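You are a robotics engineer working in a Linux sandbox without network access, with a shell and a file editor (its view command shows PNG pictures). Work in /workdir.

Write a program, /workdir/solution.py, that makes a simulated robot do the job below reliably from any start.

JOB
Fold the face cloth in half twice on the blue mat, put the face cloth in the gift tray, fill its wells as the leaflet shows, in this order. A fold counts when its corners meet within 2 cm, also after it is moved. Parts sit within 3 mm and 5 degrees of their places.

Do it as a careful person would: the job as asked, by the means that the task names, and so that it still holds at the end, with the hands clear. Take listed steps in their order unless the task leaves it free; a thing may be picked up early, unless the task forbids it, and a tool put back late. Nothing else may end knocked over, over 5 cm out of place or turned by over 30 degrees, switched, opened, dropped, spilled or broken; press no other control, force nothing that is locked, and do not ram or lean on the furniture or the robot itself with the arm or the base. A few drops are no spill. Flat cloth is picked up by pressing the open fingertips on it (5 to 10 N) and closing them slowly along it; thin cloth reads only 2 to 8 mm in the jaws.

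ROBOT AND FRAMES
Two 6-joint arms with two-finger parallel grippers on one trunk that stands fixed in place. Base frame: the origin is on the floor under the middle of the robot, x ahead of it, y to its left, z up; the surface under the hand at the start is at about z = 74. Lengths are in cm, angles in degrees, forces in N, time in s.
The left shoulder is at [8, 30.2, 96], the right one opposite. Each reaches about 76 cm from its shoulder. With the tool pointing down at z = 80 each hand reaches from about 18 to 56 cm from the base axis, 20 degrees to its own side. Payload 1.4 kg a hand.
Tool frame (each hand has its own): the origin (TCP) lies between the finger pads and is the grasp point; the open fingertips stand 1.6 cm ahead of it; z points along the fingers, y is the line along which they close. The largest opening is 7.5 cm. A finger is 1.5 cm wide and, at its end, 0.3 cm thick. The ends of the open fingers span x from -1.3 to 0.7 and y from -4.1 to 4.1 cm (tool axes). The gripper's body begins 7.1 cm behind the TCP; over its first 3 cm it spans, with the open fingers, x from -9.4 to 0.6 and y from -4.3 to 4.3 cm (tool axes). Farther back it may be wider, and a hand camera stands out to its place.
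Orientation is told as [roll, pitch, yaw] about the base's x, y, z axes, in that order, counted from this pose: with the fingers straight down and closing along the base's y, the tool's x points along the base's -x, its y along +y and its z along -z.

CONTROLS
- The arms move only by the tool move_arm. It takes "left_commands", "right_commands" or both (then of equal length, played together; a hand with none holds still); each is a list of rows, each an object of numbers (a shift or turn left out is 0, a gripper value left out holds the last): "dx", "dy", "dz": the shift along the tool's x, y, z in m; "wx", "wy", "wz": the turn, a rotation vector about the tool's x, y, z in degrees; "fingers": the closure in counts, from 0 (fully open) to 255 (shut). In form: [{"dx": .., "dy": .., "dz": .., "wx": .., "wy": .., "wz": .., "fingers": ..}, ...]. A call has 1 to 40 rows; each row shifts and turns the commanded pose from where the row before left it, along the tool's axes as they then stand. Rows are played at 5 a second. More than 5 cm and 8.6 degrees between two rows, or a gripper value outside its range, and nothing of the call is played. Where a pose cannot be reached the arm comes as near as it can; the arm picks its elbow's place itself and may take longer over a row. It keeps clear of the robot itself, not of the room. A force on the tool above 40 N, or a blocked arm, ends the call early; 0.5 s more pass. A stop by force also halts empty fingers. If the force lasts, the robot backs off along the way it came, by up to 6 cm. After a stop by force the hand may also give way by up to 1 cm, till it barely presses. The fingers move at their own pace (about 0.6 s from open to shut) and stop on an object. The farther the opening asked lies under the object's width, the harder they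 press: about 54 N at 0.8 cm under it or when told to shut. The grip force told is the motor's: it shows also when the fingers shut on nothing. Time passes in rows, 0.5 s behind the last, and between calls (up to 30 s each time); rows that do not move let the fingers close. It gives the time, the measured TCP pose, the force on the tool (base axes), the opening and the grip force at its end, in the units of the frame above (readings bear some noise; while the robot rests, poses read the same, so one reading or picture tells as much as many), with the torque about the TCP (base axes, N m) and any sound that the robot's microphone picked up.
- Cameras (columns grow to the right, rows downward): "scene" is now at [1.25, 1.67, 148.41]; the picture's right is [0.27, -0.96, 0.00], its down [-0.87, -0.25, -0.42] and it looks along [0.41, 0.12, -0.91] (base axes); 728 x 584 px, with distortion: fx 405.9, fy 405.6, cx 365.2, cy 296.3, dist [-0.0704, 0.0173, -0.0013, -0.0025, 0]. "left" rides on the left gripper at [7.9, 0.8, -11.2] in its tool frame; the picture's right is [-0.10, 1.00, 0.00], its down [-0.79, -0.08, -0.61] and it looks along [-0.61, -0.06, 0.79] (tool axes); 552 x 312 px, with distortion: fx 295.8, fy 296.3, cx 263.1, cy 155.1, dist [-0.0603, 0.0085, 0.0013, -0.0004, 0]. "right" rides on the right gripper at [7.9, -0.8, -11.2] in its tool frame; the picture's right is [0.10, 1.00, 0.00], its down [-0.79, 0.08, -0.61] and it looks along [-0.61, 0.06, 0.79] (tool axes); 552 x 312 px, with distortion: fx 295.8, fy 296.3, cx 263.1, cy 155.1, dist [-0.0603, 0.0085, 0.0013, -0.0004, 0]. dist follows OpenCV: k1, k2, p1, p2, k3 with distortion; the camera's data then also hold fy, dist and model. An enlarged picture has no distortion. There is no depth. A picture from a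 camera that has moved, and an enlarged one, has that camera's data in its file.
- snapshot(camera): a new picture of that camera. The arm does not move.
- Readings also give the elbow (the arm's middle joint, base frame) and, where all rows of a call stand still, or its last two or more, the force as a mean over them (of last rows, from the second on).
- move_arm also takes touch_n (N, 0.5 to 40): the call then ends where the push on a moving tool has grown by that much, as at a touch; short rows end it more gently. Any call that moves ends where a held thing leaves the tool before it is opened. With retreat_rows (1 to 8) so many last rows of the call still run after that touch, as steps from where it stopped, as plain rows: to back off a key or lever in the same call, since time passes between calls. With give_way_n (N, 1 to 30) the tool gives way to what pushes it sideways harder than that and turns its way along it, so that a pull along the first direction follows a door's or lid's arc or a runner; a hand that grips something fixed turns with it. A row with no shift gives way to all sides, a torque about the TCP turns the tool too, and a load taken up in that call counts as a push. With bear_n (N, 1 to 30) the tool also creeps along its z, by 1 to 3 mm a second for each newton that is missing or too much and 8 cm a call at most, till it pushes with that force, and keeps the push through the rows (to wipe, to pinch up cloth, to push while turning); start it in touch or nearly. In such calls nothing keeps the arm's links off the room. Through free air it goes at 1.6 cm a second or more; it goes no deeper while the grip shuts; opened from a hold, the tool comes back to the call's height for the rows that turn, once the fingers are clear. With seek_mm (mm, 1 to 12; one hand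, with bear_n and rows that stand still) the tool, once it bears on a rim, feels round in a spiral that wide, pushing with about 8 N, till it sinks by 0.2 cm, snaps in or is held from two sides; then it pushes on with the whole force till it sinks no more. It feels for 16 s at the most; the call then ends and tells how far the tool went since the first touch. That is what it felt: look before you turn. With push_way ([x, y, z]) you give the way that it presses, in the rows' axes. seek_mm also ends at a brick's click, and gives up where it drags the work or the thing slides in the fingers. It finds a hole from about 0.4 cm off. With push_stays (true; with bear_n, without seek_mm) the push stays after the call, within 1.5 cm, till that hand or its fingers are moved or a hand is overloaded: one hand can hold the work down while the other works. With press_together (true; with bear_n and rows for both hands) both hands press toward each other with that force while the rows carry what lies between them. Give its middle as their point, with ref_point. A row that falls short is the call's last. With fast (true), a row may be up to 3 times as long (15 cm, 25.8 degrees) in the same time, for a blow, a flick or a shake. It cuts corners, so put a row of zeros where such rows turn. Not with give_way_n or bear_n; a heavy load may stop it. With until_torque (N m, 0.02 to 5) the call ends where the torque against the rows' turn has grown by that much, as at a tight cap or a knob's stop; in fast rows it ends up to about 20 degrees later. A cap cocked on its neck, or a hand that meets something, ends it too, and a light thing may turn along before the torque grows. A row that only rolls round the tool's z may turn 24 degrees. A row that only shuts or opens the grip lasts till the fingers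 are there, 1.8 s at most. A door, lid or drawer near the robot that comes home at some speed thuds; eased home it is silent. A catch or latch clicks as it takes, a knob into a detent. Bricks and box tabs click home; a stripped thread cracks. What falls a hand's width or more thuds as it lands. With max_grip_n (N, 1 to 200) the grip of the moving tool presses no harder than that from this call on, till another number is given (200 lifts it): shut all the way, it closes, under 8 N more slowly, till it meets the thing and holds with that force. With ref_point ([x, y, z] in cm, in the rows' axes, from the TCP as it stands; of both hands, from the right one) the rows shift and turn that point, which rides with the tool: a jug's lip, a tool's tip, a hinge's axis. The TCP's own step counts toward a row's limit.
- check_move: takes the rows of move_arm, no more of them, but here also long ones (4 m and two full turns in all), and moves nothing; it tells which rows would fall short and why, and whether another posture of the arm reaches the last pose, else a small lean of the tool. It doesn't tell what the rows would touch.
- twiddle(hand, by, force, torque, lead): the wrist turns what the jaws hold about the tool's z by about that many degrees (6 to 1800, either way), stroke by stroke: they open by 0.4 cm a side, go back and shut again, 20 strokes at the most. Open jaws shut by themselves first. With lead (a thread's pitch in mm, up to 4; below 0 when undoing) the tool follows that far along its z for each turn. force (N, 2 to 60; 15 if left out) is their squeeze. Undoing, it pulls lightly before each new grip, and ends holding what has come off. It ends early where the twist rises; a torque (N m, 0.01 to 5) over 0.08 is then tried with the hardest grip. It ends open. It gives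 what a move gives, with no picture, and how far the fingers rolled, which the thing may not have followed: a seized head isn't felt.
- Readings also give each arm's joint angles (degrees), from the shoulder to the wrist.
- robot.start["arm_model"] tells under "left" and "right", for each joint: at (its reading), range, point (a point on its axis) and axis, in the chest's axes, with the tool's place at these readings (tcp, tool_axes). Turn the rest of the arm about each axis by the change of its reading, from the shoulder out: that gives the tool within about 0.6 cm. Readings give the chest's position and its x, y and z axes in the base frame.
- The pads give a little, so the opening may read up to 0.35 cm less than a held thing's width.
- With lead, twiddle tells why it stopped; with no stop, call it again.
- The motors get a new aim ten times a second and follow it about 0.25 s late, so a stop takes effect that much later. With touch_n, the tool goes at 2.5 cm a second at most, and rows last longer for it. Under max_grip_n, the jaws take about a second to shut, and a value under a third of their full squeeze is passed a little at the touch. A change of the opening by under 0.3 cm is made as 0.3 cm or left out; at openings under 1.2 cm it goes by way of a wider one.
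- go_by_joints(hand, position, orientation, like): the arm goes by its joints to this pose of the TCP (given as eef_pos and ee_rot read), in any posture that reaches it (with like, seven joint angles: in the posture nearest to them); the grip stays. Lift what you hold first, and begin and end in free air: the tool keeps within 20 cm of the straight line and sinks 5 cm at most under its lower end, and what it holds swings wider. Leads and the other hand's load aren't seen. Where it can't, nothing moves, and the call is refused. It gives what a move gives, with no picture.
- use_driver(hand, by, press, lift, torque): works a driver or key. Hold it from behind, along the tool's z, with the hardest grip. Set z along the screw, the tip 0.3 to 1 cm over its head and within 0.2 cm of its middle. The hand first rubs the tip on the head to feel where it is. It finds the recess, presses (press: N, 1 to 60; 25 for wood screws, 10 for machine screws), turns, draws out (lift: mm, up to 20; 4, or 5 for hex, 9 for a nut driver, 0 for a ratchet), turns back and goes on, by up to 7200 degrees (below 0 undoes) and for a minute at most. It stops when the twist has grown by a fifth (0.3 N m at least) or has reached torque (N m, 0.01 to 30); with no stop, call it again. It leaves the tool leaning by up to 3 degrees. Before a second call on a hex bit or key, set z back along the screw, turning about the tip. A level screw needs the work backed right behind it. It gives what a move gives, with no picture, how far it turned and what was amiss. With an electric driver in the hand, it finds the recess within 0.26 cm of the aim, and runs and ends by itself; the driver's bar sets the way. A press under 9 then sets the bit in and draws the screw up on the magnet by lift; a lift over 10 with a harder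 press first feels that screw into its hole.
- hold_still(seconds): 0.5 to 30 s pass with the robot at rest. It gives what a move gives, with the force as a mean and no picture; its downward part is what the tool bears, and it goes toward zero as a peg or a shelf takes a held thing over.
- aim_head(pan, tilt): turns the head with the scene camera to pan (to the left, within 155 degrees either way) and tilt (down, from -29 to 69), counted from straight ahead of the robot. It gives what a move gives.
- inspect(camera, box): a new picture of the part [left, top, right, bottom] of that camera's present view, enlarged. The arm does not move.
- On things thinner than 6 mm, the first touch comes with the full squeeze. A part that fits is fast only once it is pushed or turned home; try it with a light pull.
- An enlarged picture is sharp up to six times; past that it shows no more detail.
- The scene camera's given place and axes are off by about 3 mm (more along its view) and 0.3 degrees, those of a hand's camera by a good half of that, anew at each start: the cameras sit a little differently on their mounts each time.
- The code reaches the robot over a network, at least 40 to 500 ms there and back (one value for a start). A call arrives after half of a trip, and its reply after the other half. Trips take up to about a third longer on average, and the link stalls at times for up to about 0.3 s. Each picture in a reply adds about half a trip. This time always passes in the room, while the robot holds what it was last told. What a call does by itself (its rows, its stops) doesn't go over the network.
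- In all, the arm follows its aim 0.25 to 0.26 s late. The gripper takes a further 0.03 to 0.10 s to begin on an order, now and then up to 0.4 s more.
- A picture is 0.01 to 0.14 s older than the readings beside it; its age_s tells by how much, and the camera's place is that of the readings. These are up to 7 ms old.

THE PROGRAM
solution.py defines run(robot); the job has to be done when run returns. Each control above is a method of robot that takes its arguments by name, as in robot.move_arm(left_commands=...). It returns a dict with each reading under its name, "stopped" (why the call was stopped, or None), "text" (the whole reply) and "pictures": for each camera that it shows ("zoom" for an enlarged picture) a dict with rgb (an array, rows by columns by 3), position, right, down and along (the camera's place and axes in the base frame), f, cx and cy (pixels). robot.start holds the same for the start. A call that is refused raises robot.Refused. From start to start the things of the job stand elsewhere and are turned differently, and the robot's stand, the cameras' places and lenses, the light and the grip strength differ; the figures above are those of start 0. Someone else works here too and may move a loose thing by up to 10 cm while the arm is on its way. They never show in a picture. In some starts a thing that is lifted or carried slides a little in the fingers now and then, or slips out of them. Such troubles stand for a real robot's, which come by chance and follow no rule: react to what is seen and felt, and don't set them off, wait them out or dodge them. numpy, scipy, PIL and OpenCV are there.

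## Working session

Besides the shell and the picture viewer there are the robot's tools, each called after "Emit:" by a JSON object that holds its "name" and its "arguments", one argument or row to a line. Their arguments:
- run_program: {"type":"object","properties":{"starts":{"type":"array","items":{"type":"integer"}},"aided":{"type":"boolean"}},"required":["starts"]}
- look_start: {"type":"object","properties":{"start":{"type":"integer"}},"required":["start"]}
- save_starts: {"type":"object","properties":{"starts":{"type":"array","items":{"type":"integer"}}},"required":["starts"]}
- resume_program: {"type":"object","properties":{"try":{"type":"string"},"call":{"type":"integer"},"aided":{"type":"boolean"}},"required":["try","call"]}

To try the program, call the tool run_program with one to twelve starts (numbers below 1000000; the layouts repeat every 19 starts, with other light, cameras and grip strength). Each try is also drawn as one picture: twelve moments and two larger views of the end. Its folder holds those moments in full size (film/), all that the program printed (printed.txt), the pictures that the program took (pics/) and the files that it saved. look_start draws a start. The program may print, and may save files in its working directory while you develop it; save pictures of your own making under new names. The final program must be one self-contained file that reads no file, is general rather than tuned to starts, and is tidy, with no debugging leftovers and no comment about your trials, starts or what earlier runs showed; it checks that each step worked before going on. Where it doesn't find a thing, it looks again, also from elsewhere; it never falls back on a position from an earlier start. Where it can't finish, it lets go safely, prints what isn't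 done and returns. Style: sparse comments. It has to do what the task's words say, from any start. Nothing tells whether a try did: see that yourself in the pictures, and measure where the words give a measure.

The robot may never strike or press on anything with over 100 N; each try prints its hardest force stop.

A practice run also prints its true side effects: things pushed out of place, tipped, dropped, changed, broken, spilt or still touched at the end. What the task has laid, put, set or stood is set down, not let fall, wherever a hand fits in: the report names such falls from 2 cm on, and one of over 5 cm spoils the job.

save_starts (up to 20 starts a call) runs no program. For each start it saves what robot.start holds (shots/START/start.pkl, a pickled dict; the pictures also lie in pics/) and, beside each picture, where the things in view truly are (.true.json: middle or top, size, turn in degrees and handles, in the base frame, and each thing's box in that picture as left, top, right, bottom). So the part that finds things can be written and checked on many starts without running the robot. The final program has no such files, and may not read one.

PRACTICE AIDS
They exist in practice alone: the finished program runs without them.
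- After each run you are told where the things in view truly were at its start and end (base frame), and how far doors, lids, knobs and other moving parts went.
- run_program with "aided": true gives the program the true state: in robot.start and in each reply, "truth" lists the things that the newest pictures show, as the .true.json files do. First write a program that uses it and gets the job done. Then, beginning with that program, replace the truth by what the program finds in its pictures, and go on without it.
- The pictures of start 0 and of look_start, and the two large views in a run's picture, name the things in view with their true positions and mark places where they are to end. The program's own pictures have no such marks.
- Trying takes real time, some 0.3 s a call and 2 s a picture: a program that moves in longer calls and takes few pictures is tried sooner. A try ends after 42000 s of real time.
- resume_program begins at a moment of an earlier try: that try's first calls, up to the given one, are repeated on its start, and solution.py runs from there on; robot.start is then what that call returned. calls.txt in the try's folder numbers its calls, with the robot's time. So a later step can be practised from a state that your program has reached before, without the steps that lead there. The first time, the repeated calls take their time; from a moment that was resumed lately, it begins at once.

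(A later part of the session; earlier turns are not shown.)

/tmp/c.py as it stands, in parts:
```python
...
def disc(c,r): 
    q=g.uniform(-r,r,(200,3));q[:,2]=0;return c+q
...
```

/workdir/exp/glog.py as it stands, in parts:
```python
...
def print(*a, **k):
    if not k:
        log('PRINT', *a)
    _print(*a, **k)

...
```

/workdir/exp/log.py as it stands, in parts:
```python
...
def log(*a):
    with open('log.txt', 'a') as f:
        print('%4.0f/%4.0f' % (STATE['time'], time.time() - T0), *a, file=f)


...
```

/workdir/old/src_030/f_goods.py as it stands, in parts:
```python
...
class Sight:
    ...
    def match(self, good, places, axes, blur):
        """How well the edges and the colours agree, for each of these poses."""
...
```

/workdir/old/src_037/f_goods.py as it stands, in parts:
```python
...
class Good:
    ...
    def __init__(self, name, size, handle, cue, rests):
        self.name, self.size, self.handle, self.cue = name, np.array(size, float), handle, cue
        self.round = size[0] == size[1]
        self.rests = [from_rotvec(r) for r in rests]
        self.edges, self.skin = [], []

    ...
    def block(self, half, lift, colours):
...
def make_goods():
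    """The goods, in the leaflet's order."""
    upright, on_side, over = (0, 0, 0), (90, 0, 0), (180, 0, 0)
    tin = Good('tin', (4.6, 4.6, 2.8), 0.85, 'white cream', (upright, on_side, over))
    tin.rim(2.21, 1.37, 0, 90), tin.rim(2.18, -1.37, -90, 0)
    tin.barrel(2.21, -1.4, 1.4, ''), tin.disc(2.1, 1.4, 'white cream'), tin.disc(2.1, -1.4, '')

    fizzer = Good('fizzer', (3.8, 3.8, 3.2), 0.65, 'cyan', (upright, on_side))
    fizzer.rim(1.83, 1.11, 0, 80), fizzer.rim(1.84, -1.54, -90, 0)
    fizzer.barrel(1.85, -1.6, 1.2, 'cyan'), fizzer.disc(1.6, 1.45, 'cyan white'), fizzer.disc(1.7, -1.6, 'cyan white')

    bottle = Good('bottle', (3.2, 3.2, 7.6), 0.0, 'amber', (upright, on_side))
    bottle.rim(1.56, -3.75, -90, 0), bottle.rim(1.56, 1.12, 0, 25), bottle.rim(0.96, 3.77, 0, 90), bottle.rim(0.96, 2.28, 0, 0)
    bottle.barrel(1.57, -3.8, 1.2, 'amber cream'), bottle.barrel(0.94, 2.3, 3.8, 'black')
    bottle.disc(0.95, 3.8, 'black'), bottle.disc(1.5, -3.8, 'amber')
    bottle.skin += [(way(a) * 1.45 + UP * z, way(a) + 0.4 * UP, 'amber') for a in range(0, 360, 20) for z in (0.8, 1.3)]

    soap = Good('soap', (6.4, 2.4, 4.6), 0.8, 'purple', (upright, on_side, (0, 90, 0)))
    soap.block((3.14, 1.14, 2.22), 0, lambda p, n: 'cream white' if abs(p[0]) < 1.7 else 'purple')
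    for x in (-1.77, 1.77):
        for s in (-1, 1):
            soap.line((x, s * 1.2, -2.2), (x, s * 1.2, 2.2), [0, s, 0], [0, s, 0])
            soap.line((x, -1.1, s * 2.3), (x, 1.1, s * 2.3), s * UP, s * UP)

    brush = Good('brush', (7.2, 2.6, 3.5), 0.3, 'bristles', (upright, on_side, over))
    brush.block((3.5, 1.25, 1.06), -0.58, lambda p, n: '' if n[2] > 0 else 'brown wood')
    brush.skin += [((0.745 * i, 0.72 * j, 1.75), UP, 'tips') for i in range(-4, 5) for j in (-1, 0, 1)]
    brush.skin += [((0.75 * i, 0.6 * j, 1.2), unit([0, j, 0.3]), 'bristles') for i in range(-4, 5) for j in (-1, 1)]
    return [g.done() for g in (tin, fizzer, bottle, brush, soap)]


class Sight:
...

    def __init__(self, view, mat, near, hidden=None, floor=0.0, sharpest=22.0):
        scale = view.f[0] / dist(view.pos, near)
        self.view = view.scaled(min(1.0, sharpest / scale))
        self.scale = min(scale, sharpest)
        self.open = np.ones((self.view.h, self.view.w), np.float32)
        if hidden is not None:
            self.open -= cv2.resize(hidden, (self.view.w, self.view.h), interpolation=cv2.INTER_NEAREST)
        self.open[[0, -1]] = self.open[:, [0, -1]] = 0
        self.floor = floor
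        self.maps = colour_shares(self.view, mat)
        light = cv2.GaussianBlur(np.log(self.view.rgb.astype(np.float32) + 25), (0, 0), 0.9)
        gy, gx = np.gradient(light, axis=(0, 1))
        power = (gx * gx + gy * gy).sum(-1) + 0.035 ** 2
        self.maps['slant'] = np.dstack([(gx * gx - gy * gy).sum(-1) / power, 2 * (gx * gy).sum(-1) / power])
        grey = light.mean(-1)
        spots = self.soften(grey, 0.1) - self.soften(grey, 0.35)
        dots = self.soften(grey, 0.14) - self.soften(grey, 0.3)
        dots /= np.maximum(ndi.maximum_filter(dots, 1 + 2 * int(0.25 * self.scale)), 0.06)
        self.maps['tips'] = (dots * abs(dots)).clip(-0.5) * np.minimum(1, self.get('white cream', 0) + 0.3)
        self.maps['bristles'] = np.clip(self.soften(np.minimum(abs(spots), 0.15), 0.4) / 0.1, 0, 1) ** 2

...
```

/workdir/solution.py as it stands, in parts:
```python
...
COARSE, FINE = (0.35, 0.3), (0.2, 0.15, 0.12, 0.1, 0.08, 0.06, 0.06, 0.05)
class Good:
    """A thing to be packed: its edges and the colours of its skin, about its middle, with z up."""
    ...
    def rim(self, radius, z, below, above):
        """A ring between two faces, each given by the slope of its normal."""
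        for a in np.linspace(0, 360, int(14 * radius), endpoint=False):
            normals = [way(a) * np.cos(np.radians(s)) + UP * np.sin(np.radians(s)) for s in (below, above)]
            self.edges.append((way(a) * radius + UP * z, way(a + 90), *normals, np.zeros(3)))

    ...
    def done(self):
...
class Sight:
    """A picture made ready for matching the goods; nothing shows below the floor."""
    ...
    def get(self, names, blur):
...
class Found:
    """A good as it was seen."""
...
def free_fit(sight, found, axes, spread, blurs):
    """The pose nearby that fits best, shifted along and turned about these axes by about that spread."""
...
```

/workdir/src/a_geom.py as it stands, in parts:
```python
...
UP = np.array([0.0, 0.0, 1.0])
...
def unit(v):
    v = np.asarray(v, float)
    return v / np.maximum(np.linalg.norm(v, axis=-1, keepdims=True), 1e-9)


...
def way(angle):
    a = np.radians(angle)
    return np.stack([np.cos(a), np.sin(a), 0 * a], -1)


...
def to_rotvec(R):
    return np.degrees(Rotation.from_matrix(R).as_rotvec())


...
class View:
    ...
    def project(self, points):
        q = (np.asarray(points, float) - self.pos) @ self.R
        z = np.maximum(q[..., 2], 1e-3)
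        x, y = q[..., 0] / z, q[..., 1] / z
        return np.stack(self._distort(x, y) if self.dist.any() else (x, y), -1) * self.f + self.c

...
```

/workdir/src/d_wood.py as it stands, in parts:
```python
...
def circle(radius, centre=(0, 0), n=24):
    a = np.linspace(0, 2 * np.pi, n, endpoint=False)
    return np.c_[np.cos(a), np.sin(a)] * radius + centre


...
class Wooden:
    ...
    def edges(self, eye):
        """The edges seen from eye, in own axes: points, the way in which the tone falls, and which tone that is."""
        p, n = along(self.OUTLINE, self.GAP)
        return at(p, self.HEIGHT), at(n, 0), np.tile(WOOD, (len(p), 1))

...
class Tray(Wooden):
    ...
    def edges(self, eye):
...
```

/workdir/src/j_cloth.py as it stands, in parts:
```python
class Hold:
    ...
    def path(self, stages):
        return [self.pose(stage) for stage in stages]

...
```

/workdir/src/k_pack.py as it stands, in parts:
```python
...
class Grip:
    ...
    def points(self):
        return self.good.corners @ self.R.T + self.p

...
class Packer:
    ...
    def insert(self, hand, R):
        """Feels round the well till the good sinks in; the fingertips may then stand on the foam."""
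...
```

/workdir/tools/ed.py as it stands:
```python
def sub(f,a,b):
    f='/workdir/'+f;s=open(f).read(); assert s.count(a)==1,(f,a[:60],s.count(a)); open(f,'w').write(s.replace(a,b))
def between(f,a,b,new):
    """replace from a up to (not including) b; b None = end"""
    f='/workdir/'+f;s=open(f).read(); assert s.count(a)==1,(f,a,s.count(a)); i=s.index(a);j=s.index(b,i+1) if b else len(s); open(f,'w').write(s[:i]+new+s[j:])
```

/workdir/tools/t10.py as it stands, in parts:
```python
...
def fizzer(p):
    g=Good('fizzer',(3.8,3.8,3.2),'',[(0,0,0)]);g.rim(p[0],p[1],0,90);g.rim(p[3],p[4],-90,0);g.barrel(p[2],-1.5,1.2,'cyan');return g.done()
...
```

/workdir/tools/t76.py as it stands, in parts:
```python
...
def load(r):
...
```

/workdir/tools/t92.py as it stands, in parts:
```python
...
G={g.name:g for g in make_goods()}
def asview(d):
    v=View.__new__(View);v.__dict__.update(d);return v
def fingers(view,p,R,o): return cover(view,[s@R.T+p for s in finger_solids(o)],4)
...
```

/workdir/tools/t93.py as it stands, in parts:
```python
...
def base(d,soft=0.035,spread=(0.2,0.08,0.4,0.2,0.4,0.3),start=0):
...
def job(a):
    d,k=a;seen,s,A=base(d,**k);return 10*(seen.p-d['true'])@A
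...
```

```bash
cd /workdir && cat src/c_motion.py && cat tools/t92.py tools/t95.py
```

```text
class Mishap(Exception):
    """A step did not work."""


def persist(step, back_off, done, most):
    """Repeats a step until the work is done, and backs off after each mishap."""
    mishap = None
    for _ in range(most):
        try:
            if mishap:
                print('Trying again, as %s.' % mishap)
                back_off()
            mishap = None
            step()
        except Mishap as raised:
            mishap = raised
        if done():
            return
    raise mishap or Mishap('the tries ran out')


class Hand:
    """One arm. Its joints read with constant errors, which are learnt from its camera's pictures of the tray."""
    # Joint offsets, turn and shift of the arm's base, turn and shift of the camera's mount.
    FAULT_SPREAD = np.array([0.6, 0.6, 0.7, 2.5, 2.5, 3.0] + [0.3] * 3 + [0.5] * 3 + [0.2] * 6)
    PLAY = np.array([0.25] * 3 + [0.1] * 3)

    def __init__(self, name, start):
        self.name, self.side = name, 1 if name == 'left' else -1
        self.kin = Kinematics(start['arm_model'][name], np.array(start['chest position'], float))
        self.fault, self.looks, self.load = np.zeros(18), [], None
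        self.read(start)
        self.resync()
        self.width = self.opening

    def forget(self):
        self.fault, self.looks = np.zeros(18), []
        self.p, self.R = self.reading
        self.resync()

    def read(self, reply):
        self.reading = np.array(reply[self.name + '_eef_pos'], float), from_rpy(reply[self.name + '_ee_rot'])
        self.opening, self.grip = float(reply[self.name + '_opening']), float(reply[self.name + '_gripper_force'])
        self.p, self.R = self.true(*self.reading, self.fault)

    def resync(self):
        self.order, self.aim = self.reading, (self.p, self.R)

    def true(self, p, R, fault):
        """Where the tool truly is when it is read at this pose."""
        _, points, axes = self.kin.chain(p, R)
        spins = [axis * offset for axis, offset in zip(axes, fault)]
        for point, spin in zip(points[::-1] + [at((40, 0), MAT_Z)], spins[::-1] + [fault[6:9]]):
            Q = from_rotvec(spin)
            p, R = point + apply(Q, p - point), Q @ R
        return p + fault[9:12], R

    def told(self, p, R, rounds=4):
        """The pose to ask for, to get the tool truly to this one."""
        q, Q = p, R
        for _ in range(rounds):
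            a, A = self.true(q, Q, self.fault)
            q, Q = q + p - a, R @ A.swapaxes(-1, -2) @ Q
        return q, Q

    def margin(self, p, R):
        return self.kin.margin(*self.told(p, R, 1))

    def camera(self, mount, reading, fault):
        p, R = self.true(*reading, fault)
        return p + R @ (mount[0] + fault[15:]), R @ from_rotvec(fault[12:15]) @ mount[1]

    def learn(self, view, covariance):
        """Takes in a picture whose camera has been put in its true place."""
        def misses(fault):
            found = [fault / self.FAULT_SPREAD]
            for view, weight in self.looks:
                p, R = self.camera(view.mount, view.reading, fault)
                found.append(weight @ np.r_[to_rotvec(R @ view.R.T), p - view.pos])
            return np.concatenate(found)
        self.looks.append((view, np.linalg.cholesky(np.linalg.inv(covariance + np.diag(self.PLAY ** 2))).T))
        self.fault = least_squares(misses, self.fault, loss='soft_l1', f_scale=2, diff_step=1e-4, max_nfev=8).x
        self.p, self.R = self.true(*self.reading, self.fault)
        self.aim = self.true(*self.order, self.fault)

    def rows_to(self, order, count, width):
        (start, axes), rows = self.order, []
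        whole = to_rotvec(axes.T @ order[1])
        for share in np.arange(1, count + 1) / count:
            p, R = self.order
            q, Q = self.kin.within_reach(start + (order[0] - start) * share, axes @ from_rotvec(whole * share))
            shift, spin = R.T @ (q - p), to_rotvec(R.T @ Q)
            shift, spin = (v * min(1, most / (np.linalg.norm(v) + 1e-9)) for v, most in ((shift, 4.95), (spin, 8.5)))
            rows.append(dict(zip(('dx', 'dy', 'dz', 'wx', 'wy', 'wz'), np.r_[(shift / 100).round(5), spin.round(2)].tolist())))
            if width != self.width:
                rows[-1]['fingers'] = counts(self.width + (width - self.width) * share)
            self.order = p + R @ shift, R @ from_rotvec(spin)
        self.width = width
        return rows


def counts(width):
    return int(round(255 * (1 - np.clip(width, 0, 7.5) / 7.5)))


class Body:
    """The robot's calls, in true poses."""

    def __init__(self, robot):
        self.robot = robot
        self.hands = self.left, self.right = Hand('left', robot.start), Hand('right', robot.start)

    def note(self, reply):
        for hand in self.hands:
            if hand.name + '_eef_pos' in reply:
                hand.read(reply)
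        return reply

    def play(self, rows, may_stop=False, **options):
        for first in range(0, max(map(len, rows.values())), 40):
            commands = {hand.name + '_commands': some[first:first + 40] for hand, some in rows.items()}
            try:
                reply = self.note(self.robot.move_arm(**commands, **options))
            except self.robot.Refused as refusal:
                reply = {'stopped': 'a move was refused: %s' % refusal}
            stop = reply['stopped'] or next((key for key in reply if 'out of reach' in key), None)
            if stop or 'bear_n' in options:
                for hand in rows:
                    hand.resync()
            if stop and not may_stop:
                raise Mishap(stop)
            if stop:
                return stop

    def move(self, paths, step=4.3, spin=7.5, **options):
        """Straight lines through {hand: [(place, axes), ...]}, the hands in step; a third entry is the opening."""
        rows = {hand: [] for hand in paths}
        for goals in zip(*paths.values()):
            orders = [hand.told(np.asarray(goal[0], float), goal[1]) for hand, goal in zip(paths, goals)]
            count = max(max(dist(p, hand.order[0]) / step, np.linalg.norm(to_rotvec(hand.order[1].T @ R)) / spin)
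                        for hand, (p, R) in zip(paths, orders))
            for hand, goal, order in zip(paths, goals, orders):
                rows[hand] += hand.rows_to(order, max(1, int(np.ceil(count))), goal[2] if len(goal) > 2 else hand.width)
                hand.aim = np.asarray(goal[0], float), goal[1]
        return self.play(rows, **options)

    def go(self, hand, p, R=None, **options):
        return self.move({hand: [(p, hand.aim[1] if R is None else R)]}, **options)

    def stay(self, hand, count, **options):
        return self.play({hand: [{'dx': 0.0}] * count}, **options)

    def hold_still(self, seconds):
        self.note(self.robot.hold_still(seconds=seconds))

    def jaws(self, hands, width, **options):
        for hand in hands:
            hand.width = width
        return self.play({hand: [{'fingers': counts(width)}] for hand in hands}, **options)

    def settle(self, hands, within=0.12, rounds=3):
        """Makes up for what the soft joints leave the tools short of their aims."""
        aims = {hand: [hand.aim] for hand in hands}
        for _ in range(rounds):
            if all(dist(hand.p, hand.aim[0]) < within for hand in hands):
                break
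            for hand in hands:
                hand.resync()
            self.move(aims)

    def snap(self, hand=None):
        camera = hand.name if hand else 'scene'
        view = View(self.note(self.robot.snapshot(camera=camera))['pictures'][camera])
        if hand:
            p, R = view.reading = hand.reading
            view.mount = R.T @ (view.pos - p), R.T @ view.R
            view.pos, view.R = hand.camera(view.mount, view.reading, hand.fault)
        return view

    def zoom(self, view, points, pad=6):
        px = view.project(np.reshape(points, (-1, 3)))
        lo = np.clip(px.min(0) - pad, 0, [view.w - 20, view.h - 20])
        hi = np.clip(px.max(0) + pad, lo + 19, [view.w - 1, view.h - 1])
        box = [int(lo[0]), int(lo[1]), int(hi[0]), int(hi[1])]
        return View(self.note(self.robot.inspect(camera='scene', box=box))['pictures']['zoom'])
"""dataset of held goods over their wells, with the truth in the tray-corrected frame"""
import sys,glob,pickle,os
exec(''.join(open(f).read() for f in sorted(glob.glob('/workdir/src/*.py'))))
NAMES = dict(tin='balm tin', fizzer='bath fizzer', bottle='bath oil bottle', brush='nail brush', soap='lilac soap')
G={g.name:g for g in make_goods()}
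def asview(d):
    v=View.__new__(View);v.__dict__.update(d);return v
def fingers(view,p,R,o): return cover(view,[s@R.T+p for s in finger_solids(o)],4)
if __name__=='__main__':
    out=[]
    for f in sorted(glob.glob('/workdir/data/r0*/g*_feel.pkl')):
        d=pickle.load(open(f,'rb'))
        if 'tray' not in d or 'gift tray' not in d['truth']: continue
        t,tr=d['truth'].get(NAMES[d['name']]),d['truth']['gift tray']
        if t is None or t['time']<max(x['time'] for x in d['truth'].values())-0.5: continue
        tray=Tray(d['tray']);g=G[d['name']]
        if dist(d['seen'][0][:2],tray.well(g.name)[:2])>3: continue
        loc=(np.array(t['centre'])-at(np.array(tr['centre'][:2]),74))@turn(UP,tr['yaw']+90)
        true=tray.world(loc)
        view=asview(d['view']);held=Found(g,*d['seen'])
        others=[seated(o,tray).solid() for o in list(G.values())[:list(G).index(g.name)]]+[tray.world(grid((-14.7,1.7),(-8.2,8.2),(0.5,4.0)))]
        placed=place_camera(view,tray,cover(view,others,4)|fingers(view,d['p'],d['R'],d['o'])|cover(view,[held.solid()],6),(0.6,0.4))
        if placed is None: continue
        x=placed[0];back=from_rotvec(-x[:3]);d['true']=view.pos+back@(true-view.pos-x[3:]);d['file']=f[14:];d['tilt']=t['tilt'];del d['truth']
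        ray=unit(d['true']-view.pos);ac=d['R'][:,1];A=np.c_[np.cross(ac,ray),ac,ray]
        print(d['file'],g.name,(10*(d['seen'][0]-d['true'])@A).round(),(10*(d['before'][0]-d['true'])@A).round(),'ray %.0f'%np.degrees(np.arccos(-ray[2])))
        out.append(d)
    pickle.dump(out,open('/workdir/data/held.pkl','wb'))
"""where the edges of the round goods truly lie"""
import sys;sys.path.insert(0,'/workdir/tools')
from t93 import *
np.set_printoptions(precision=2,suppress=True,linewidth=220)
def strength(d,P,T):
    view=d['v'];px=view.project(P);t=unit(view.project(P+0.05*T)-px);n=np.stack([-t[...,1],t[...,0]],-1)
    g=sample(d['gx'],px)*n[...,:1]+sample(d['gy'],px)*n[...,1:]
    return np.sqrt(np.linalg.norm(g,axis=-1)).mean(-1)
for name,R0,tops in (('fizzer',1.85,np.arange(0.6,1.8,0.1)),('tin',2.25,np.arange(0.8,1.9,0.1))):
    rows={}
    for d in D:
        if d['name']!=name or d['tilt']>6: continue
        v=d['v']=asview(d['view']);light=cv2.GaussianBlur(np.log(v.rgb.astype(np.float32)+25),(0,0),0.7);d['gy'],d['gx']=np.gradient(light,axis=(0,1))
        ray=unit(d['true']-v.pos);p=d['true']+d['R'][:,1]*((d['seen'][0]-d['true'])@d['R'][:,1]);az=heading(-ray);th=np.degrees(np.arccos(-ray[2]))
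        k='steep' if th<35 else 'mid' if th<56 else 'flat'
        def ring(z,a0,r=R0):
            a=az+a0+np.linspace(-40,40,15);return strength(d,p+way(a)*r+UP*z[:,None,None],way(a+90)[None])
        lim=np.degrees(np.arccos(R0/dist(p[:2],v.pos[:2])));rs=R0+np.arange(-.3,.31,.05);zs=np.linspace(-1.2,0,8)[:,None]*UP
        side=sum(strength(d,p+way(az+s*lim)*rs[:,None,None]+zs,UP) for s in (1,-1))/2
        rows.setdefault(k,[]).append((ring(tops,0),ring(tops,180),ring(-tops-0.3,0),side))
    print(name,'z',tops,'\n   bottom',-tops-.3,'\n   r',rs)
    for k,r in rows.items():
        for i,l in enumerate(('near','far','bottom','side')): print('  %5s %2d %6s'%(k,len(r),l),np.mean([x[i] for x in r],0))
```

```bash
cd /workdir && cat > tools/t96.py <<'EOF'
"""variants of the round goods' models in the in-hand fit"""
import sys;sys.path.insert(0,'/workdir/tools')
import t93
from t93 import *
def barrel(g,radius,low,high,colours,dz):
    for a in range(0,360,15):
        for z in np.linspace(low,high,int((high-low)/dz)+2)[1:-1]:
            g.edges.append((way(a)*radius+UP*z,UP,way(a-7.5),way(a+7.5),np.ones(3)))
        for z in np.linspace(low,high,int((high-low)/0.6)+2)[1:-1]:
            if a%30==0: g.skin.append((way(a)*radius+UP*z,way(a),colours))
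def model(name,r=None,top=None,bot=None,dz=0.6,far=None):
    rests=((0,0,0),(90,0,0),(180,0,0))
    if name=='tin':
        g=Good('tin',(4.6,4.6,2.8),0.85,'white cream',rests)
        g.rim(*(top or (2.21,1.37)),0,90),g.rim(*(bot or (2.18,-1.37)),-90,0)
        barrel(g,r or 2.21,-1.4,1.4,'',dz),g.disc(2.1,1.4,'white cream'),g.disc(2.1,-1.4,'')
    else:
        g=Good('fizzer',(3.8,3.8,3.2),0.65,'cyan',rests[:2])
        g.rim(*(top or (1.83,1.11)),0,80),g.rim(*(bot or (1.84,-1.54)),-90,0)
        barrel(g,r or 1.85,-1.6,1.2,'cyan',dz),g.disc(1.6,1.45,'cyan white'),g.disc(1.7,-1.6,'cyan white')
    return g.done()
def job2(a):
    d,k=a;k=dict(k);m={n:k.pop(n) for n in ('r','top','bot','dz') if n in k};k.pop('name')
    t93.G[d['name']]=model(d['name'],**m);return job((d,k))
if __name__=='__main__':
    cv2.setNumThreads(1)
    with Pool(2) as P:
        for k in eval(sys.argv[1]):
            DD=[d for d in D if d['name']==k['name']];e=np.array(P.map(job2,[(d,k) for d in DD]));m=np.median(e,0)
            print(k,'\n   n%d med %s mad %s worst %s >4: %d'%(len(e),m.round(1),(1.48*np.median(abs(e-m),0)).round(1),np.sort(e[:,2])[[0,1,-2,-1]].round(),(abs(e[:,2])>4).sum()),flush=True)
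EOF
time OMP_NUM_THREADS=1 python3 tools/t96.py "[dict(name='fizzer',start=0.5,soft=s,**m) for s in (0.035,0.1) for m in ({},dict(r=1.9,top=(1.86,1.08),bot=(1.86,-1.5)),dict(r=1.9,top=(1.86,1.08),bot=(1.86,-1.5),dz=0.25),dict(r=1.9,top=(1.86,1.08),bot=(1.86,-1.5),dz=0.15))]+[dict(name='tin',start=0.5,soft=s,**m) for s in (0.035,0.1) for m in ({},dict(r=2.27,top=(2.25,1.36),bot=(2.25,-1.27)),dict(r=2.27,top=(2.25,1.36),bot=(2.25,-1.27),dz=0.25))]"
```

```text
{'name': 'fizzer', 'start': 0.5, 'soft': 0.035} 
   n61 med [-0.1 -0.3  0.9] mad [1.2 0.8 2.9] worst [-4. -4. 18. 19.] >4: 14
{'name': 'fizzer', 'start': 0.5, 'soft': 0.035, 'r': 1.9, 'top': (1.86, 1.08), 'bot': (1.86, -1.5)} 
   n61 med [-0.2 -0.2  1.4] mad [1.1 0.6 2.9] worst [-4. -3. 16. 18.] >4: 14
{'name': 'fizzer', 'start': 0.5, 'soft': 0.035, 'r': 1.9, 'top': (1.86, 1.08), 'bot': (1.86, -1.5), 'dz': 0.25} 
   n61 med [-0.1 -0.2  1.3] mad [1.  0.7 2.4] worst [-4. -3. 16. 19.] >4: 13
{'name': 'fizzer', 'start': 0.5, 'soft': 0.035, 'r': 1.9, 'top': (1.86, 1.08), 'bot': (1.86, -1.5), 'dz': 0.15} 
   n61 med [-0.1 -0.   1.6] mad [0.9 0.8 2.4] worst [-3. -2. 12. 18.] >4: 13
{'name': 'fizzer', 'start': 0.5, 'soft': 0.1} 
   n61 med [-0.2 -0.2 -0.3] mad [1.1 0.7 2.1] worst [-5. -5. 17. 17.] >4: 10
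{'name': 'fizzer', 'start': 0.5, 'soft': 0.1, 'r': 1.9, 'top': (1.86, 1.08), 'bot': (1.86, -1.5)} 
   n61 med [-0.3 -0.   0.2] mad [1.  0.6 1.7] worst [-5. -4. 13. 16.] >4: 5
{'name': 'fizzer', 'start': 0.5, 'soft': 0.1, 'r': 1.9, 'top': (1.86, 1.08), 'bot': (1.86, -1.5), 'dz': 0.25} 
   n61 med [-0.2  0.   0.3] mad [0.9 0.6 1.9] worst [-4. -4. 12. 12.] >4: 6
{'name': 'fizzer', 'start': 0.5, 'soft': 0.1, 'r': 1.9, 'top': (1.86, 1.08), 'bot': (1.86, -1.5), 'dz': 0.15} 
   n61 med [-0.2  0.1  0.7] mad [0.9 0.7 1.9] worst [-4. -4. 11. 11.] >4: 7
{'name': 'tin', 'start': 0.5, 'soft': 0.035} 
   n48 med [-0.5  0.1  3.8] mad [1.  0.9 1.9] worst [-1. -1.  6. 16.] >4: 18
{'name': 'tin', 'start': 0.5, 'soft': 0.035, 'r': 2.27, 'top': (2.25, 1.36), 'bot': (2.25, -1.27)} 
   n48 med [-0.3  0.2  3.5] mad [0.9 0.9 2.7] worst [-1. -0.  8. 27.] >4: 20
{'name': 'tin', 'start': 0.5, 'soft': 0.035, 'r': 2.27, 'top': (2.25, 1.36), 'bot': (2.25, -1.27), 'dz': 0.25} 
   n48 med [-0.3  0.2  3.4] mad [0.9 0.9 2.4] worst [-0.  1.  8. 29.] >4: 20
{'name': 'tin', 'start': 0.5, 'soft': 0.1} 
   n48 med [-0.1  0.1  3.1] mad [1.  1.  1.6] worst [-1. -1.  5. 15.] >4: 8
{'name': 'tin', 'start': 0.5, 'soft': 0.1, 'r': 2.27, 'top': (2.25, 1.36), 'bot': (2.25, -1.27)} 
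   n48 med [-0.2  0.3  3.2] mad [0.8 0.9 2.4] worst [-1. -1.  7. 17.] >4: 19
{'name': 'tin', 'start': 0.5, 'soft': 0.1, 'r': 2.27, 'top': (2.25, 1.36), 'bot': (2.25, -1.27), 'dz': 0.25} 
   n48 med [-0.2  0.3  2.9] mad [0.8 0.9 2.2] worst [-0.  0.  6.  6.] >4: 17
real	4m13.289s
user	7m48.123s
sys	0m8.254s
```

```bash
cd /workdir && cat exp/glog.py; ls data/r038_276 | head -40 | tr '\n' ' '; cat src/h_room.py | head -80
```

```text
NAMES = dict(tin='balm tin', fizzer='bath fizzer', bottle='bath oil bottle', brush='nail brush', soap='lilac soap')
TRUE_WELL = {k: v.mean(0) for k, v in Tray.WELLS.items()}


def true_good(name):
    t, tr = STATE['truth'].get(NAMES[name]), STATE['truth'].get('gift tray')
    if not t:
        return ''
    c = np.array(t['centre'], float)
    loc = (c - tr['centre']) @ turn(UP, tr['yaw'] + 90)
    off = loc[:2] - TRUE_WELL[name]
    return '%s t%s y%s' % (c, t['tilt'], t['yaw']) + (' WELL%s' % (10 * off).round().astype(int)) * int(abs(off).max() < 3) + ' (old)' * (t['time'] < STATE['time'] - 1)


def note_good(self, what, hand, view, seen, before):
    if what == 'seat':
        seat = seated(seen.good, self.worker.tray)
        log('    seat', seen.good.name, 'in %.2f (%.1f) free %.2f d%s t%.0f' % (seen.score, 10 * dist(seen.p, seat.p), before.score, (10 * (before.p - seat.p)).round().astype(int), tilt_of(before.R)), true_good(seen.good.name))
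        hand = self.worker.left
    else:
        log('   ', what, 'd%s r%s s%.2f' % ((10 * (seen.p - before.p) @ (hand.R if what == 'feel' else np.eye(3))).round().astype(int),
            (to_rotvec(seen.R @ before.R.T) @ hand.R).round().astype(int), seen.score), true_good(seen.good.name))
    im, g = view.rgb.copy(), seen.good
    eye = (view.pos - seen.p) @ seen.R
    a, b = (((eye - g.points) * n).sum(-1) > 0 for n in (g.one, g.other))
    for q in view.project(g.points[np.where(g.smooth, a ^ b, a | b)] @ seen.R.T + seen.p):
        cv2.circle(im, tuple(np.round(q * 8).astype(int)), 8, (255, 0, 0), -1, cv2.LINE_AA, 3)
    STATE['n'] = STATE.get('n', 0) + 1
    if what != 'well':
        cv2.imwrite('g%03d_%s_%s.png' % (STATE['n'], what, g.name), im[..., ::-1])
        pickle.dump(dict(view=view.__dict__, p=hand.p, R=hand.R, o=hand.opening, mat=self.worker.mat, name=g.name, before=(before.p, before.R),
                         seen=(seen.p, seen.R), truth=STATE['truth'], tray=self.worker.tray.pose), open('g%03d_%s.pkl' % (STATE['n'], what), 'wb'))


Packer.note = note_good
_plan = Planner.plan


def plan(self, found):
    STATE['good'] = found.good.name
    out = _plan(self, found)
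    log('PLAN', found.good.name, found.p, 'tilt %.0f s%.2f' % (tilt_of(found.R), found.score), true_good(found.good.name), '->', out[0].name, 'yaw %.0f lean %d w%.1f fit %.1f' % (out[1].yaw, out[1].lean, out[1].width, self.best[1]), out[2])
    return out


Planner.plan = plan
_print = print


def print(*a, **k):
    if not k:
        log('PRINT', *a)
    _print(*a, **k)

_cloth = cloth
cloth = lambda: true_good(STATE['good']) if STATE.get('good') else _cloth()
_pc = place_camera


def place_camera(*a):
    out = _pc(*a)
    log('    tray', out and 'x%s sd%s' % (out[0], (10 * np.sqrt(np.diag(out[1]))).round(1)))
    return out
g001_pick.pkl g002_pick.pkl g003_feel.pkl g005_feel.pkl g007_seat.pkl g008_pick.pkl g009_pick.pkl g010_feel.pkl g011_pick.pkl g012_pick.pkl g013_feel.pkl g015_feel.pkl g017_feel.pkl g018_pick.pkl g019_pick.pkl g020_feel.pkl g022_feel.pkl g024_feel.pkl g025_pick.pkl g026_pick.pkl g027_pick.pkl g028_pick.pkl g029_pick.pkl g030_pick.pkl g031_feel.pkl g032_pick.pkl g033_pick.pkl g034_feel.pkl g035_pick.pkl g036_pick.pkl g037_feel.pkl g039_feel.pkl g041_feel.pkl g042_pick.pkl g043_pick.pkl g044_feel.pkl g046_feel.pkl g048_pick.pkl g049_pick.pkl g050_feel.pkl 

FINGERTIP = np.array([-0.1, 0.0, 1.6])
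STAND = at(rectangle((20, 42), (-3.5, 0)), 89.5)
CAMERA = np.array([7.9, 0.0, -11.2])
# Along a finger: z, the least and the greatest x, and the thickness.
FINGER = np.array([[-7.2, -9.0, 0.7, 2.6], [-4.3, -7.0, 0.7, 2.6], [-1.2, -2.6, 0.5, 0.8], [1.65, -0.6, 0.35, 0.35]])


def finger_solids(opening):
    """The two fingers and the gripper's body in tool axes, each as the corners of a convex solid."""
    finger = np.vstack([grid((low, high), (opening / 2, opening / 2 + thick), [z]) for z, low, high, thick in FINGER])
    return [finger, finger * [1, -1, 1], grid((-9.4, 0.8), (-4.4, 4.4), (-6.3, -8.0))]


def finger_points(opening):
    levels = np.array([1.65, 0.8, 0, -1.2, -2.3, -3.3, -4.3, -5.7, -7.2])
    slices = zip(levels, *(np.interp(levels, FINGER[:, 0], FINGER[:, k]) for k in (1, 2, 3)))
    finger = np.vstack([grid(np.linspace(low, high, 2 + int((high - low) / 1.6)), (opening / 2, opening / 2 + thick), [z])
                        for z, low, high, thick in slices])
    return np.vstack([finger, finger * [1, -1, 1]])


def hand_balls():
    """The rest of the hand as rows of x, y, z and radius."""
    body = grid(np.linspace(-8.2, -0.6, 5), np.linspace(-3.1, 3.1, 4), [-8.3], [1.6])
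    return np.vstack([body, [[-4.4, 0, -12.5, 5.0], [-4.4, 0, -16.6, 4.5], [4.0, 0, -12.5, 2.0], [8.0, 0, -11.8, 2.4]]])


def outline_round(points):
    flat = np.asarray(points, np.float32)[:, :2].copy()
    return cv2.approxPolyDP(cv2.convexHull(flat), 0.08, True)[:, 0].astype(float)


class Room:
    """What stands on and round the table, as upright prisms."""
    BALLS = hand_balls()

    def __init__(self):
        self.prisms = {}
        self.put('stand', [STAND])

    def put(self, name, solids):
        self.prisms[name] = [(outline_round(solid), solid[:, 2].max()) for solid in solids]

    def gap(self, points, radii=0.0, but=(), far=4.0):
        """How far, up to far, each set of points or balls is from the nearest thing."""
        gaps, radii = np.full(points.shape[:-1], far), np.broadcast_to(radii, points.shape[:-1])
        for name, prisms in self.prisms.items():
            for outline, top in prisms if name not in but else ():
                reach = (radii + far)[..., None]
                near = ((points < at(outline.max(0), top) + reach) & (points > at(outline.min(0), 0) - reach)).all(-1)
                apart = np.maximum(outside_by(outline, points[near]), points[near][:, 2] - top) - radii[near]
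                gaps[near] = np.minimum(gaps[near], apart)
        return gaps.min(-1)

    def clearance(self, hand, p, R, opening, but=(), load=None):
        """The gap between the arm, with the tool at each of these poses, and the things."""
        def placed(points):
            return points @ R.swapaxes(-1, -2) + p[..., None, :]
        _, _, elbow, knuckle, _, _ = hand.kin.chain(p, R)[1]
        arm = np.stack([knuckle, 0.75 * knuckle + 0.25 * elbow, 0.5 * (knuckle + elbow)], -2)
        balls = np.concatenate([placed(self.BALLS[:, :3]), arm], -2)
        radii = np.r_[self.BALLS[:, 3], 5.0, 4.5, 4.5]
        fingers = finger_points(opening)
        gaps = [self.gap(balls, radii, but) - 0.4, self.gap(placed(fingers), 0.0, but),
                (balls[..., 2] - radii).min(-1) - MAT_Z - 0.4, placed(fingers[fingers[:, 2] < -3])[..., 2].min(-1) - MAT_Z]
        return np.min(gaps + ([] if load is None else [self.gap(placed(load), 0.0, but), placed(load)[..., 2].min(-1) - MAT_Z]), 0)

    def ease(self, hand, p, R, opening, but=(), load=None):
        """The lesser of that gap and the room left in the joints, at six degrees to the cm."""
        ease = np.atleast_1d(hand.margin(p, R) / 6)
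        p, R, fit = p.reshape(-1, 3), R.reshape(-1, 3, 3), ease.reshape(-1)
        reached = np.nonzero(fit > 0)[0]
        for some in np.array_split(reached, 1 + len(reached) // 500) if len(reached) else ():
            fit[some] = np.minimum(fit[some], self.clearance(hand, p[some], R[some], opening, but, load))
        return fit.reshape(ease.shape)
```

```bash
cd /workdir && cat > tools/t97.py <<'EOF'
"""depth from size at the two looks before a pick, against the truth that shows later in the hand"""
import sys,re;sys.path.insert(0,'/workdir/tools')
from t93 import *
np.set_printoptions(precision=1,suppress=True,linewidth=220)
P=[]
for d in D:
    folder,n=re.match(r'(.*)/g(\d+)_',d['file']).groups();n=int(n)
    fs=['/workdir/data/%s/g%03d_pick.pkl'%(folder,k) for k in (n-2,n-1)]
    if all(map(os.path.exists,fs)):
        a,b=(pickle.load(open(f,'rb')) for f in fs)
        off=b['R']@(d['R'].T@(d['true']-d['before'][0])*[1,0,1])
        P.append(dict(name=d['name'],a=a,b=b,true=b['seen'][0]+off,off=off,file=d['file']))
def resight(view,mat,near,hidden,soft):
    s=Sight(view,mat,near,hidden)
    if soft:
        light=cv2.GaussianBlur(np.log(s.view.rgb.astype(np.float32)+25),(0,0),0.9);gy,gx=np.gradient(light,axis=(0,1))
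        power=(gx*gx+gy*gy).sum(-1)+soft**2
        s.maps['slant']=np.dstack([(gx*gx-gy*gy).sum(-1)/power,2*(gx*gy).sum(-1)/power])
    return s
def job(x):
    d,k=x;seen=Found(G[d['name']],*d['a']['before']);out=[];start=seen.p
    for look,reach,deep,blurs in ((d['a'],k.get('r1',0.7),k['d1'],COARSE),(d['b'],0.2,k['d2'],())):
        view=asview(look['view']);s=resight(view,look['mat'],start,fingers(view,look['p'],look['R'],look['o']),k.get('soft'))
        ray=unit(seen.p-view.pos);ac=unit(np.cross(ray,look['R'][:,0]));A=np.c_[np.cross(ac,ray),ac,ray]
        if k.get('two') and blurs:
            seen=free_fit(s,seen,np.eye(3),np.array([reach,reach,0.05,1,1,2]),COARSE+FINE[:3]);reach,blurs=0.15,()
            ray=unit(seen.p-view.pos);ac=unit(np.cross(ray,look['R'][:,0]));A=np.c_[np.cross(ac,ray),ac,ray]
        seen=free_fit(s,seen,A,np.array([reach,reach,deep,1.5,1.5,1.5]),blurs+FINE);out.append(10*(seen.p-d['true'])@A[:,2])
    return out+[seen.score]
if __name__=='__main__':
    cv2.setNumThreads(1)
    for n in G:
        print(n,'now z',np.sort([-10*d['off'][2] for d in P if d['name']==n]).round().astype(int))
    with Pool(2) as pool:
        for k in eval(sys.argv[1]):
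            print(k);E=np.array(pool.map(job,[(d,k) for d in P]))
            for n in G:
                e=E[[d['name']==n for d in P]];print('  %-7s'%n,'first med %.1f mad %.1f'%(np.median(e[:,0]),1.48*np.median(abs(e[:,0]-np.median(e[:,0])))),'second',np.sort(e[:,1]).round().astype(int),flush=True)
EOF
time OMP_NUM_THREADS=1 python3 tools/t97.py "[dict(d1=0.6,d2=0.25),dict(d1=0.6,d2=0.25,soft=0.1),dict(d1=0.6,d2=0.25,soft=0.1,two=1)]"
```

```text
tin now z [-6 -6 -6 -4 -4 -4 -3 -1  0  0  0  0  0  1  1  2  2  3  3  3  3  3  5  5]
fizzer now z [-7 -7 -6 -5 -5 -5 -4 -4 -3 -3 -3 -3 -3 -2 -2 -2 -2 -2 -2 -2 -2 -2 -1 -1 -1 -1  0  0  0  2  2]
bottle now z [-5 -5 -4 -4 -3 -3 -2 -2  0  0  0  0  1  1  1  1  1  1  2  2  4  4]
brush now z [-7 -6 -6 -6 -6 -5 -5 -5 -4 -4 -3 -3 -3 -3 -2 -2 -2 -2 -2 -1 -1  0  0  1  1  2  2  2  4]
soap now z [-4 -3 -1 -1 -1  0  0  1  1  1  1  1  2  2  3  4  6  8 13]
{'d1': 0.6, 'd2': 0.25}
  tin     first med -1.0 mad 3.0 second [-15  -5  -4  -3  -3  -3  -3  -2  -2  -2  -1  -1  -1   0   0   1   1   1   4   5   6   6   7  10]
  fizzer  first med -1.0 mad 2.7 second [-5 -4 -4 -3 -2 -2 -2 -2 -2 -2 -2 -1 -1 -1 -1  0  0  0  0  0  0  1  1  1  1  2  2  2  3  4  9]
  bottle  first med 6.3 mad 2.7 second [ 0  1  2  3  3  4  4  4  5  5  5  6  7  7  7  7  8  8  8  9  9 11]
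  brush   first med -2.3 mad 1.6 second [-8 -5 -4 -4 -4 -4 -4 -4 -4 -3 -3 -3 -3 -3 -2 -2 -2 -2 -2 -1 -1 -1 -1 -1 -1  0  0  0  5]
  soap    first med -4.1 mad 2.2 second [-8 -7 -6 -6 -6 -5 -5 -5 -5 -4 -3 -3 -3 -3 -3 -2 -2 -2 -1]
{'d1': 0.6, 'd2': 0.25, 'soft': 0.1}
  tin     first med -0.8 mad 2.5 second [-13  -4  -3  -3  -3  -3  -2  -2  -2  -1  -1  -1  -1   0   0   1   1   1   2   2   3   6  10  14]
  fizzer  first med -1.8 mad 1.9 second [-7 -4 -3 -3 -3 -2 -2 -2 -2 -2 -2 -1 -1 -1 -1 -1 -1  0  0  0  0  0  0  0  1  1  1  2  2  5  7]
  bottle  first med 5.1 mad 2.3 second [ 0  0  1  2  2  3  3  3  4  4  4  4  5  5  6  6  6  7  7  7  8 11]
  brush   first med -2.9 mad 1.3 second [-8 -5 -5 -4 -4 -3 -3 -3 -3 -3 -3 -3 -3 -3 -3 -3 -2 -2 -2 -2 -2 -2 -2 -1 -1 -1  0  0  1]
  soap    first med -4.8 mad 2.5 second [-8 -8 -7 -6 -6 -5 -5 -5 -5 -4 -4 -3 -3 -3 -3 -3 -3 -2 -2]
{'d1': 0.6, 'd2': 0.25, 'soft': 0.1, 'two': 1}
  tin     first med -1.3 mad 2.4 second [-13  -4  -3  -3  -3  -3  -3  -2  -2  -1  -1  -1  -1   0   0   0   1   1   2   2   3   5  10  14]
  fizzer  first med -1.5 mad 1.5 second [-7 -4 -3 -2 -2 -2 -2 -2 -2 -2 -2 -1 -1 -1 -1 -1 -1 -1  0  0  0  0  0  0  1  1  1  2  2  5  7]
  bottle  first med 4.9 mad 2.2 second [ 0  1  1  2  2  3  3  3  3  3  4  4  5  5  5  6  6  7  7  7  8 11]
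  brush   first med -3.0 mad 1.2 second [-8 -5 -5 -5 -4 -3 -3 -3 -3 -3 -3 -3 -3 -3 -3 -3 -3 -3 -2 -2 -2 -2 -2 -1 -1 -1  0  0  1]
  soap    first med -4.7 mad 2.8 second [-8 -7 -7 -6 -6 -5 -5 -5 -5 -4 -4 -3 -3 -3 -3 -3 -3 -2 -2]
real	3m21.408s
user	6m24.945s
sys	0m7.664s
```

```bash
cd /workdir && cp -r src old/src_038 && python3 - <<'EOF'
import sys;sys.path.insert(0,'tools')
from ed import *
f='src/f_goods.py'
sub(f,"power = (gx * gx + gy * gy).sum(-1) + 0.035 ** 2","power = (gx * gx + gy * gy).sum(-1) + faint ** 2")
sub(f,"def __init__(self, view, mat, near, hidden=None, floor=0.0, sharpest=22.0):","def __init__(self, view, mat, near, hidden=None, floor=0.0, faint=0.035, sharpest=22.0):")
sub(f,"fizzer.rim(1.83, 1.11, 0, 80), fizzer.rim(1.84, -1.54, -90, 0)\n    fizzer.barrel(1.85,","fizzer.rim(1.86, 1.08, 0, 80), fizzer.rim(1.86, -1.5, -90, 0)\n    fizzer.barrel(1.9,")
sub(f,"soap.block((3.14, 1.14, 2.22)","soap.block((3.2, 1.18, 2.28)")
sub(f,"brush.block((3.5, 1.25, 1.06), -0.58","brush.block((3.58, 1.28, 1.08), -0.6")
EOF
OMP_NUM_THREADS=1 python3 tools/t97.py "[dict(d1=0.6,d2=0.25,soft=0.1)]" | tail -6;  OMP_NUM_THREADS=1 python3 tools/t93.py "[dict(soft=0.1,start=0.2),dict(soft=0.07,start=-0.2)]"
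```

```text
{'d1': 0.6, 'd2': 0.25, 'soft': 0.1}
  tin     first med -0.8 mad 2.5 second [-13  -4  -3  -3  -3  -3  -2  -2  -2  -1  -1  -1  -1   0   0   1   1   1   2   2   3   6  10  14]
  fizzer  first med -0.1 mad 1.7 second [-4 -2 -2 -1 -1 -1 -1  0  0  0  0  1  1  1  1  1  1  1  2  2  2  2  2  2  2  2  3  3  3  6  8]
  bottle  first med 5.1 mad 2.3 second [ 0  0  1  2  2  3  3  3  4  4  4  4  5  5  6  6  6  7  7  7  8 11]
  brush   first med 0.2 mad 1.0 second [-4 -3 -2 -1 -1  0  0  0  0  0  0  0  0  0  0  0  1  1  1  1  1  1  1  2  2  3  3  3  3]
  soap    first med 0.2 mad 1.6 second [-4 -2 -2 -2 -2 -1 -1  0  0  0  0  0  1  1  1  1  2  2  2]
{'soft': 0.1, 'start': 0.2}
  tin     n48 med [-0.1  0.1  2.7] mad [0.9 0.9 1.4] worst [-3. -1.  5.  5.] >4: 1
  fizzer  n61 med [-0.3 -0.1 -0.2] mad [0.9 0.6 2. ] worst [-4. -4. 13. 16.] >4: 2
  bottle  n44 med [-0.8 -0.2  0.5] mad [0.5 0.8 1.2] worst [-2. -2.  2.  2.] >4: 0
  brush   n58 med [-0.5 -0.2  1.6] mad [1.2 0.6 1.3] worst [-11. -10.   9.  10.] >4: 17
  soap    n40 med [-0.5 -0.   1.4] mad [0.9 0.5 1.4] worst [-4. -2.  4.  6.] >4: 2
{'soft': 0.07, 'start': -0.2}
  tin     n48 med [-0.2  0.2  2.7] mad [0.9 1.  1.8] worst [-2. -1.  5.  5.] >4: 1
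  fizzer  n61 med [-0.4 -0.1 -0.4] mad [1.  0.6 2.1] worst [-5. -4. 13. 15.] >4: 3
  bottle  n44 med [-0.8 -0.2  0.4] mad [0.5 0.8 1.2] worst [-2. -2.  2.  2.] >4: 0
  brush   n58 med [-0.6 -0.1  1.6] mad [1.5 0.6 1.6] worst [-10.  -7.   9.   9.] >4: 17
  soap    n40 med [-0.5 -0.1  1.4] mad [0.9 0.6 1.3] worst [-4. -2.  4.  7.] >4: 2
```

```bash
cd /workdir && cat > tools/t98.py <<'EOF'
import sys;sys.path.insert(0,'/workdir/tools')
from t93 import *
name=sys.argv[1];ims=[]
for d in D:
    if d['name']!=name: continue
    seen,s,A=base(d,soft=0.1,start=0.0);e=10*(seen.p-d['true'])@A
    print(d['file'][:13],'%.0f'%np.degrees(np.arccos(-A[2,2])),e.round().astype(int),(to_rotvec(seen.R@d['before'][1].T)@d['R']).round().astype(int),'%.2f'%seen.score,'t%.0f'%d['tilt'],end=' | ')
    if abs(e[2])>5 and len(ims)<9:
        view=asview(d['view']);im=view.rgb.copy();g=seen.good
        for p,col in ((seen.p,(255,0,0)),(d['true'],(0,255,0))):
            eye=(view.pos-p)@seen.R;a,b=(((eye-g.points)*n).sum(-1)>0 for n in (g.one,g.other))
            for q in view.project(g.points[np.where(g.smooth,a^b,a|b)]@seen.R.T+p): cv2.circle(im,tuple(np.round(q*8).astype(int)),8,col,-1,cv2.LINE_AA,3)
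        ims.append(im[:, 90:460])
while len(ims)%3: ims.append(ims[0]*0)
cv2.imwrite('/workdir/pics/a.png',np.vstack([np.hstack(ims[i:i+3]) for i in range(0,len(ims),3)])[...,::-1])
EOF
python3 tools/t98.py brush
```

```text
r026_57/g030_ 43 [-2  0  0] [ 0 -2  0] 1.21 t0 | r026_57/g032_ 44 [-1 -1  2] [0 0 0] 1.19 t0 | r026_58/g029_ 42 [-1  0  1] [0 0 0] 0.86 t1 | r026_58/g031_ 44 [0 0 2] [0 0 0] 0.81 t1 | r026_59/g053_ 43 [0 0 1] [ 0  0 -1] 0.78 t1 | r026_59/g055_ 44 [-2  1 -2] [ 0 -1 -1] 0.80 t1 | r026_59/g060_ 43 [-1  1  1] [0 0 0] 0.78 t0 | r026_59/g062_ 42 [-1 -1  2] [0 0 0] 0.79 t0 | r026_60/g037_ 44 [1 0 1] [ 0 -1  0] 0.98 t1 | r026_60/g039_ 43 [1 0 1] [0 0 1] 0.93 t0 | r026_62/g028_ 73 [-1 -1  0] [0 0 1] 0.54 t1 | r026_62/g030_ 61 [-5  0  3] [ 0  1 -1] 0.64 t14 | r029_88/g026_ 53 [ 0 -1  2] [0 0 0] 0.79 t1 | r029_88/g028_ 53 [-1 -1  2] [0 0 0] 0.79 t1 | r029_89/g036_ 43 [0 0 2] [0 0 0] 0.92 t0 | r029_89/g038_ 44 [0 0 2] [0 0 0] 0.93 t1 | r029_90/g035_ 43 [3 1 9] [0 2 0] 1.03 t1 | r029_90/g037_ 44 [3 2 9] [0 1 0] 0.93 t2 | r029_91/g024_ 52 [ 1 -1  2] [0 0 0] 0.94 t1 | r029_91/g026_ 54 [0 0 2] [0 0 0] 0.93 t2 | r029_97/g024_ 44 [-1  1  0] [0 0 0] 0.79 t1 | r029_97/g026_ 43 [ 0 -1  2] [0 0 1] 0.81 t1 | r029_97/g042_ 43 [0 1 3] [0 0 0] 0.81 t2 | r029_97/g044_ 44 [2 0 7] [0 1 0] 0.76 t2 | r029_99/g031_ 43 [-1  0  0] [ 0 -1  0] 0.81 t1 | r029_99/g033_ 43 [0 1 3] [0 0 0] 0.79 t1 | r031_133/g030 43 [0 0 2] [ 0 -1  0] 0.83 t1 | r031_133/g032 42 [-1 -1  2] [0 0 0] 0.83 t1 | r031_135/g024 44 [0 0 2] [0 0 0] 0.97 t1 | r031_135/g026 44 [0 0 2] [0 0 0] 0.93 t1 | r031_140/g032 43 [1 0 3] [ 0 -1  0] 1.05 t4 | r031_140/g034 41 [1 0 3] [ 0 -1  0] 1.03 t4 | r031_143/g030 63 [-2 -1 -3] [0 0 0] 0.81 t1 | r031_143/g032 66 [-3 -1 -3] [0 0 0] 0.88 t1 | r031_143/g037 63 [-3 -1 -4] [ 0 -1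  0] 0.57 t1 | r031_143/g039 67 [-4 -1 -3] [0 0 0] 0.75 t1 | r031_143/g044 63 [ -3  -2 -12] [ 0 -1  0] 0.70 t1 | r031_143/g046 65 [-4 -1 -6] [0 0 0] 0.74 t1 | r031_143/g051 64 [-2  1 -7] [0 0 0] 0.60 t1 | r031_143/g053 67 [-3  0 -4] [0 0 0] 0.71 t1 | r031_143/g058 63 [ -4  -1 -11] [ 0 -1  1] 0.57 t1 | r031_143/g060 65 [-3  0 -3] [ 0 -1  0] 0.66 t1 | r031_143/g065 64 [ -4  -3 -13] [ 0 -1  0] 0.64 t1 | r031_143/g067 66 [-3 -1 -4] [ 0 -1  0] 0.72 t2 | r031_143/g072 63 [-3  0 -8] [0 0 0] 0.61 t1 | r031_143/g074 66 [-3  0 -4] [0 0 0] 0.69 t2 | r031_146/g038 43 [0 0 1] [ 0 -1  0] 0.83 t2 | r031_146/g040 43 [0 0 2] [ 0 -1  0] 0.87 t2 | r031_147/g045 44 [-1  0  0] [ 0 -2 -1] 0.83 t1 | r031_147/g047 43 [-1  0  1] [0 0 0] 0.82 t1 | r038_266/g029 53 [1 0 3] [ 0  0 -1] 0.84 t1 | r038_266/g031 54 [-1  0  1] [ 0 -1  0] 0.97 t1 | r038_278/g034 53 [ 1 -1  2] [0 0 1] 0.81 t2 | r038_278/g036 52 [ 1 -1  2] [0 0 1] 0.82 t2 | r038_279/g048 43 [0 0 2] [0 0 0] 1.22 t1 | r038_279/g050 44 [0 0 2] [0 0 0] 1.25 t1 | r038_280/g035 44 [0 1 2] [0 0 0] 0.98 t1 | r038_280/g037 44 [0 0 2] [ 0 -1  0] 0.96 t1 | 
```

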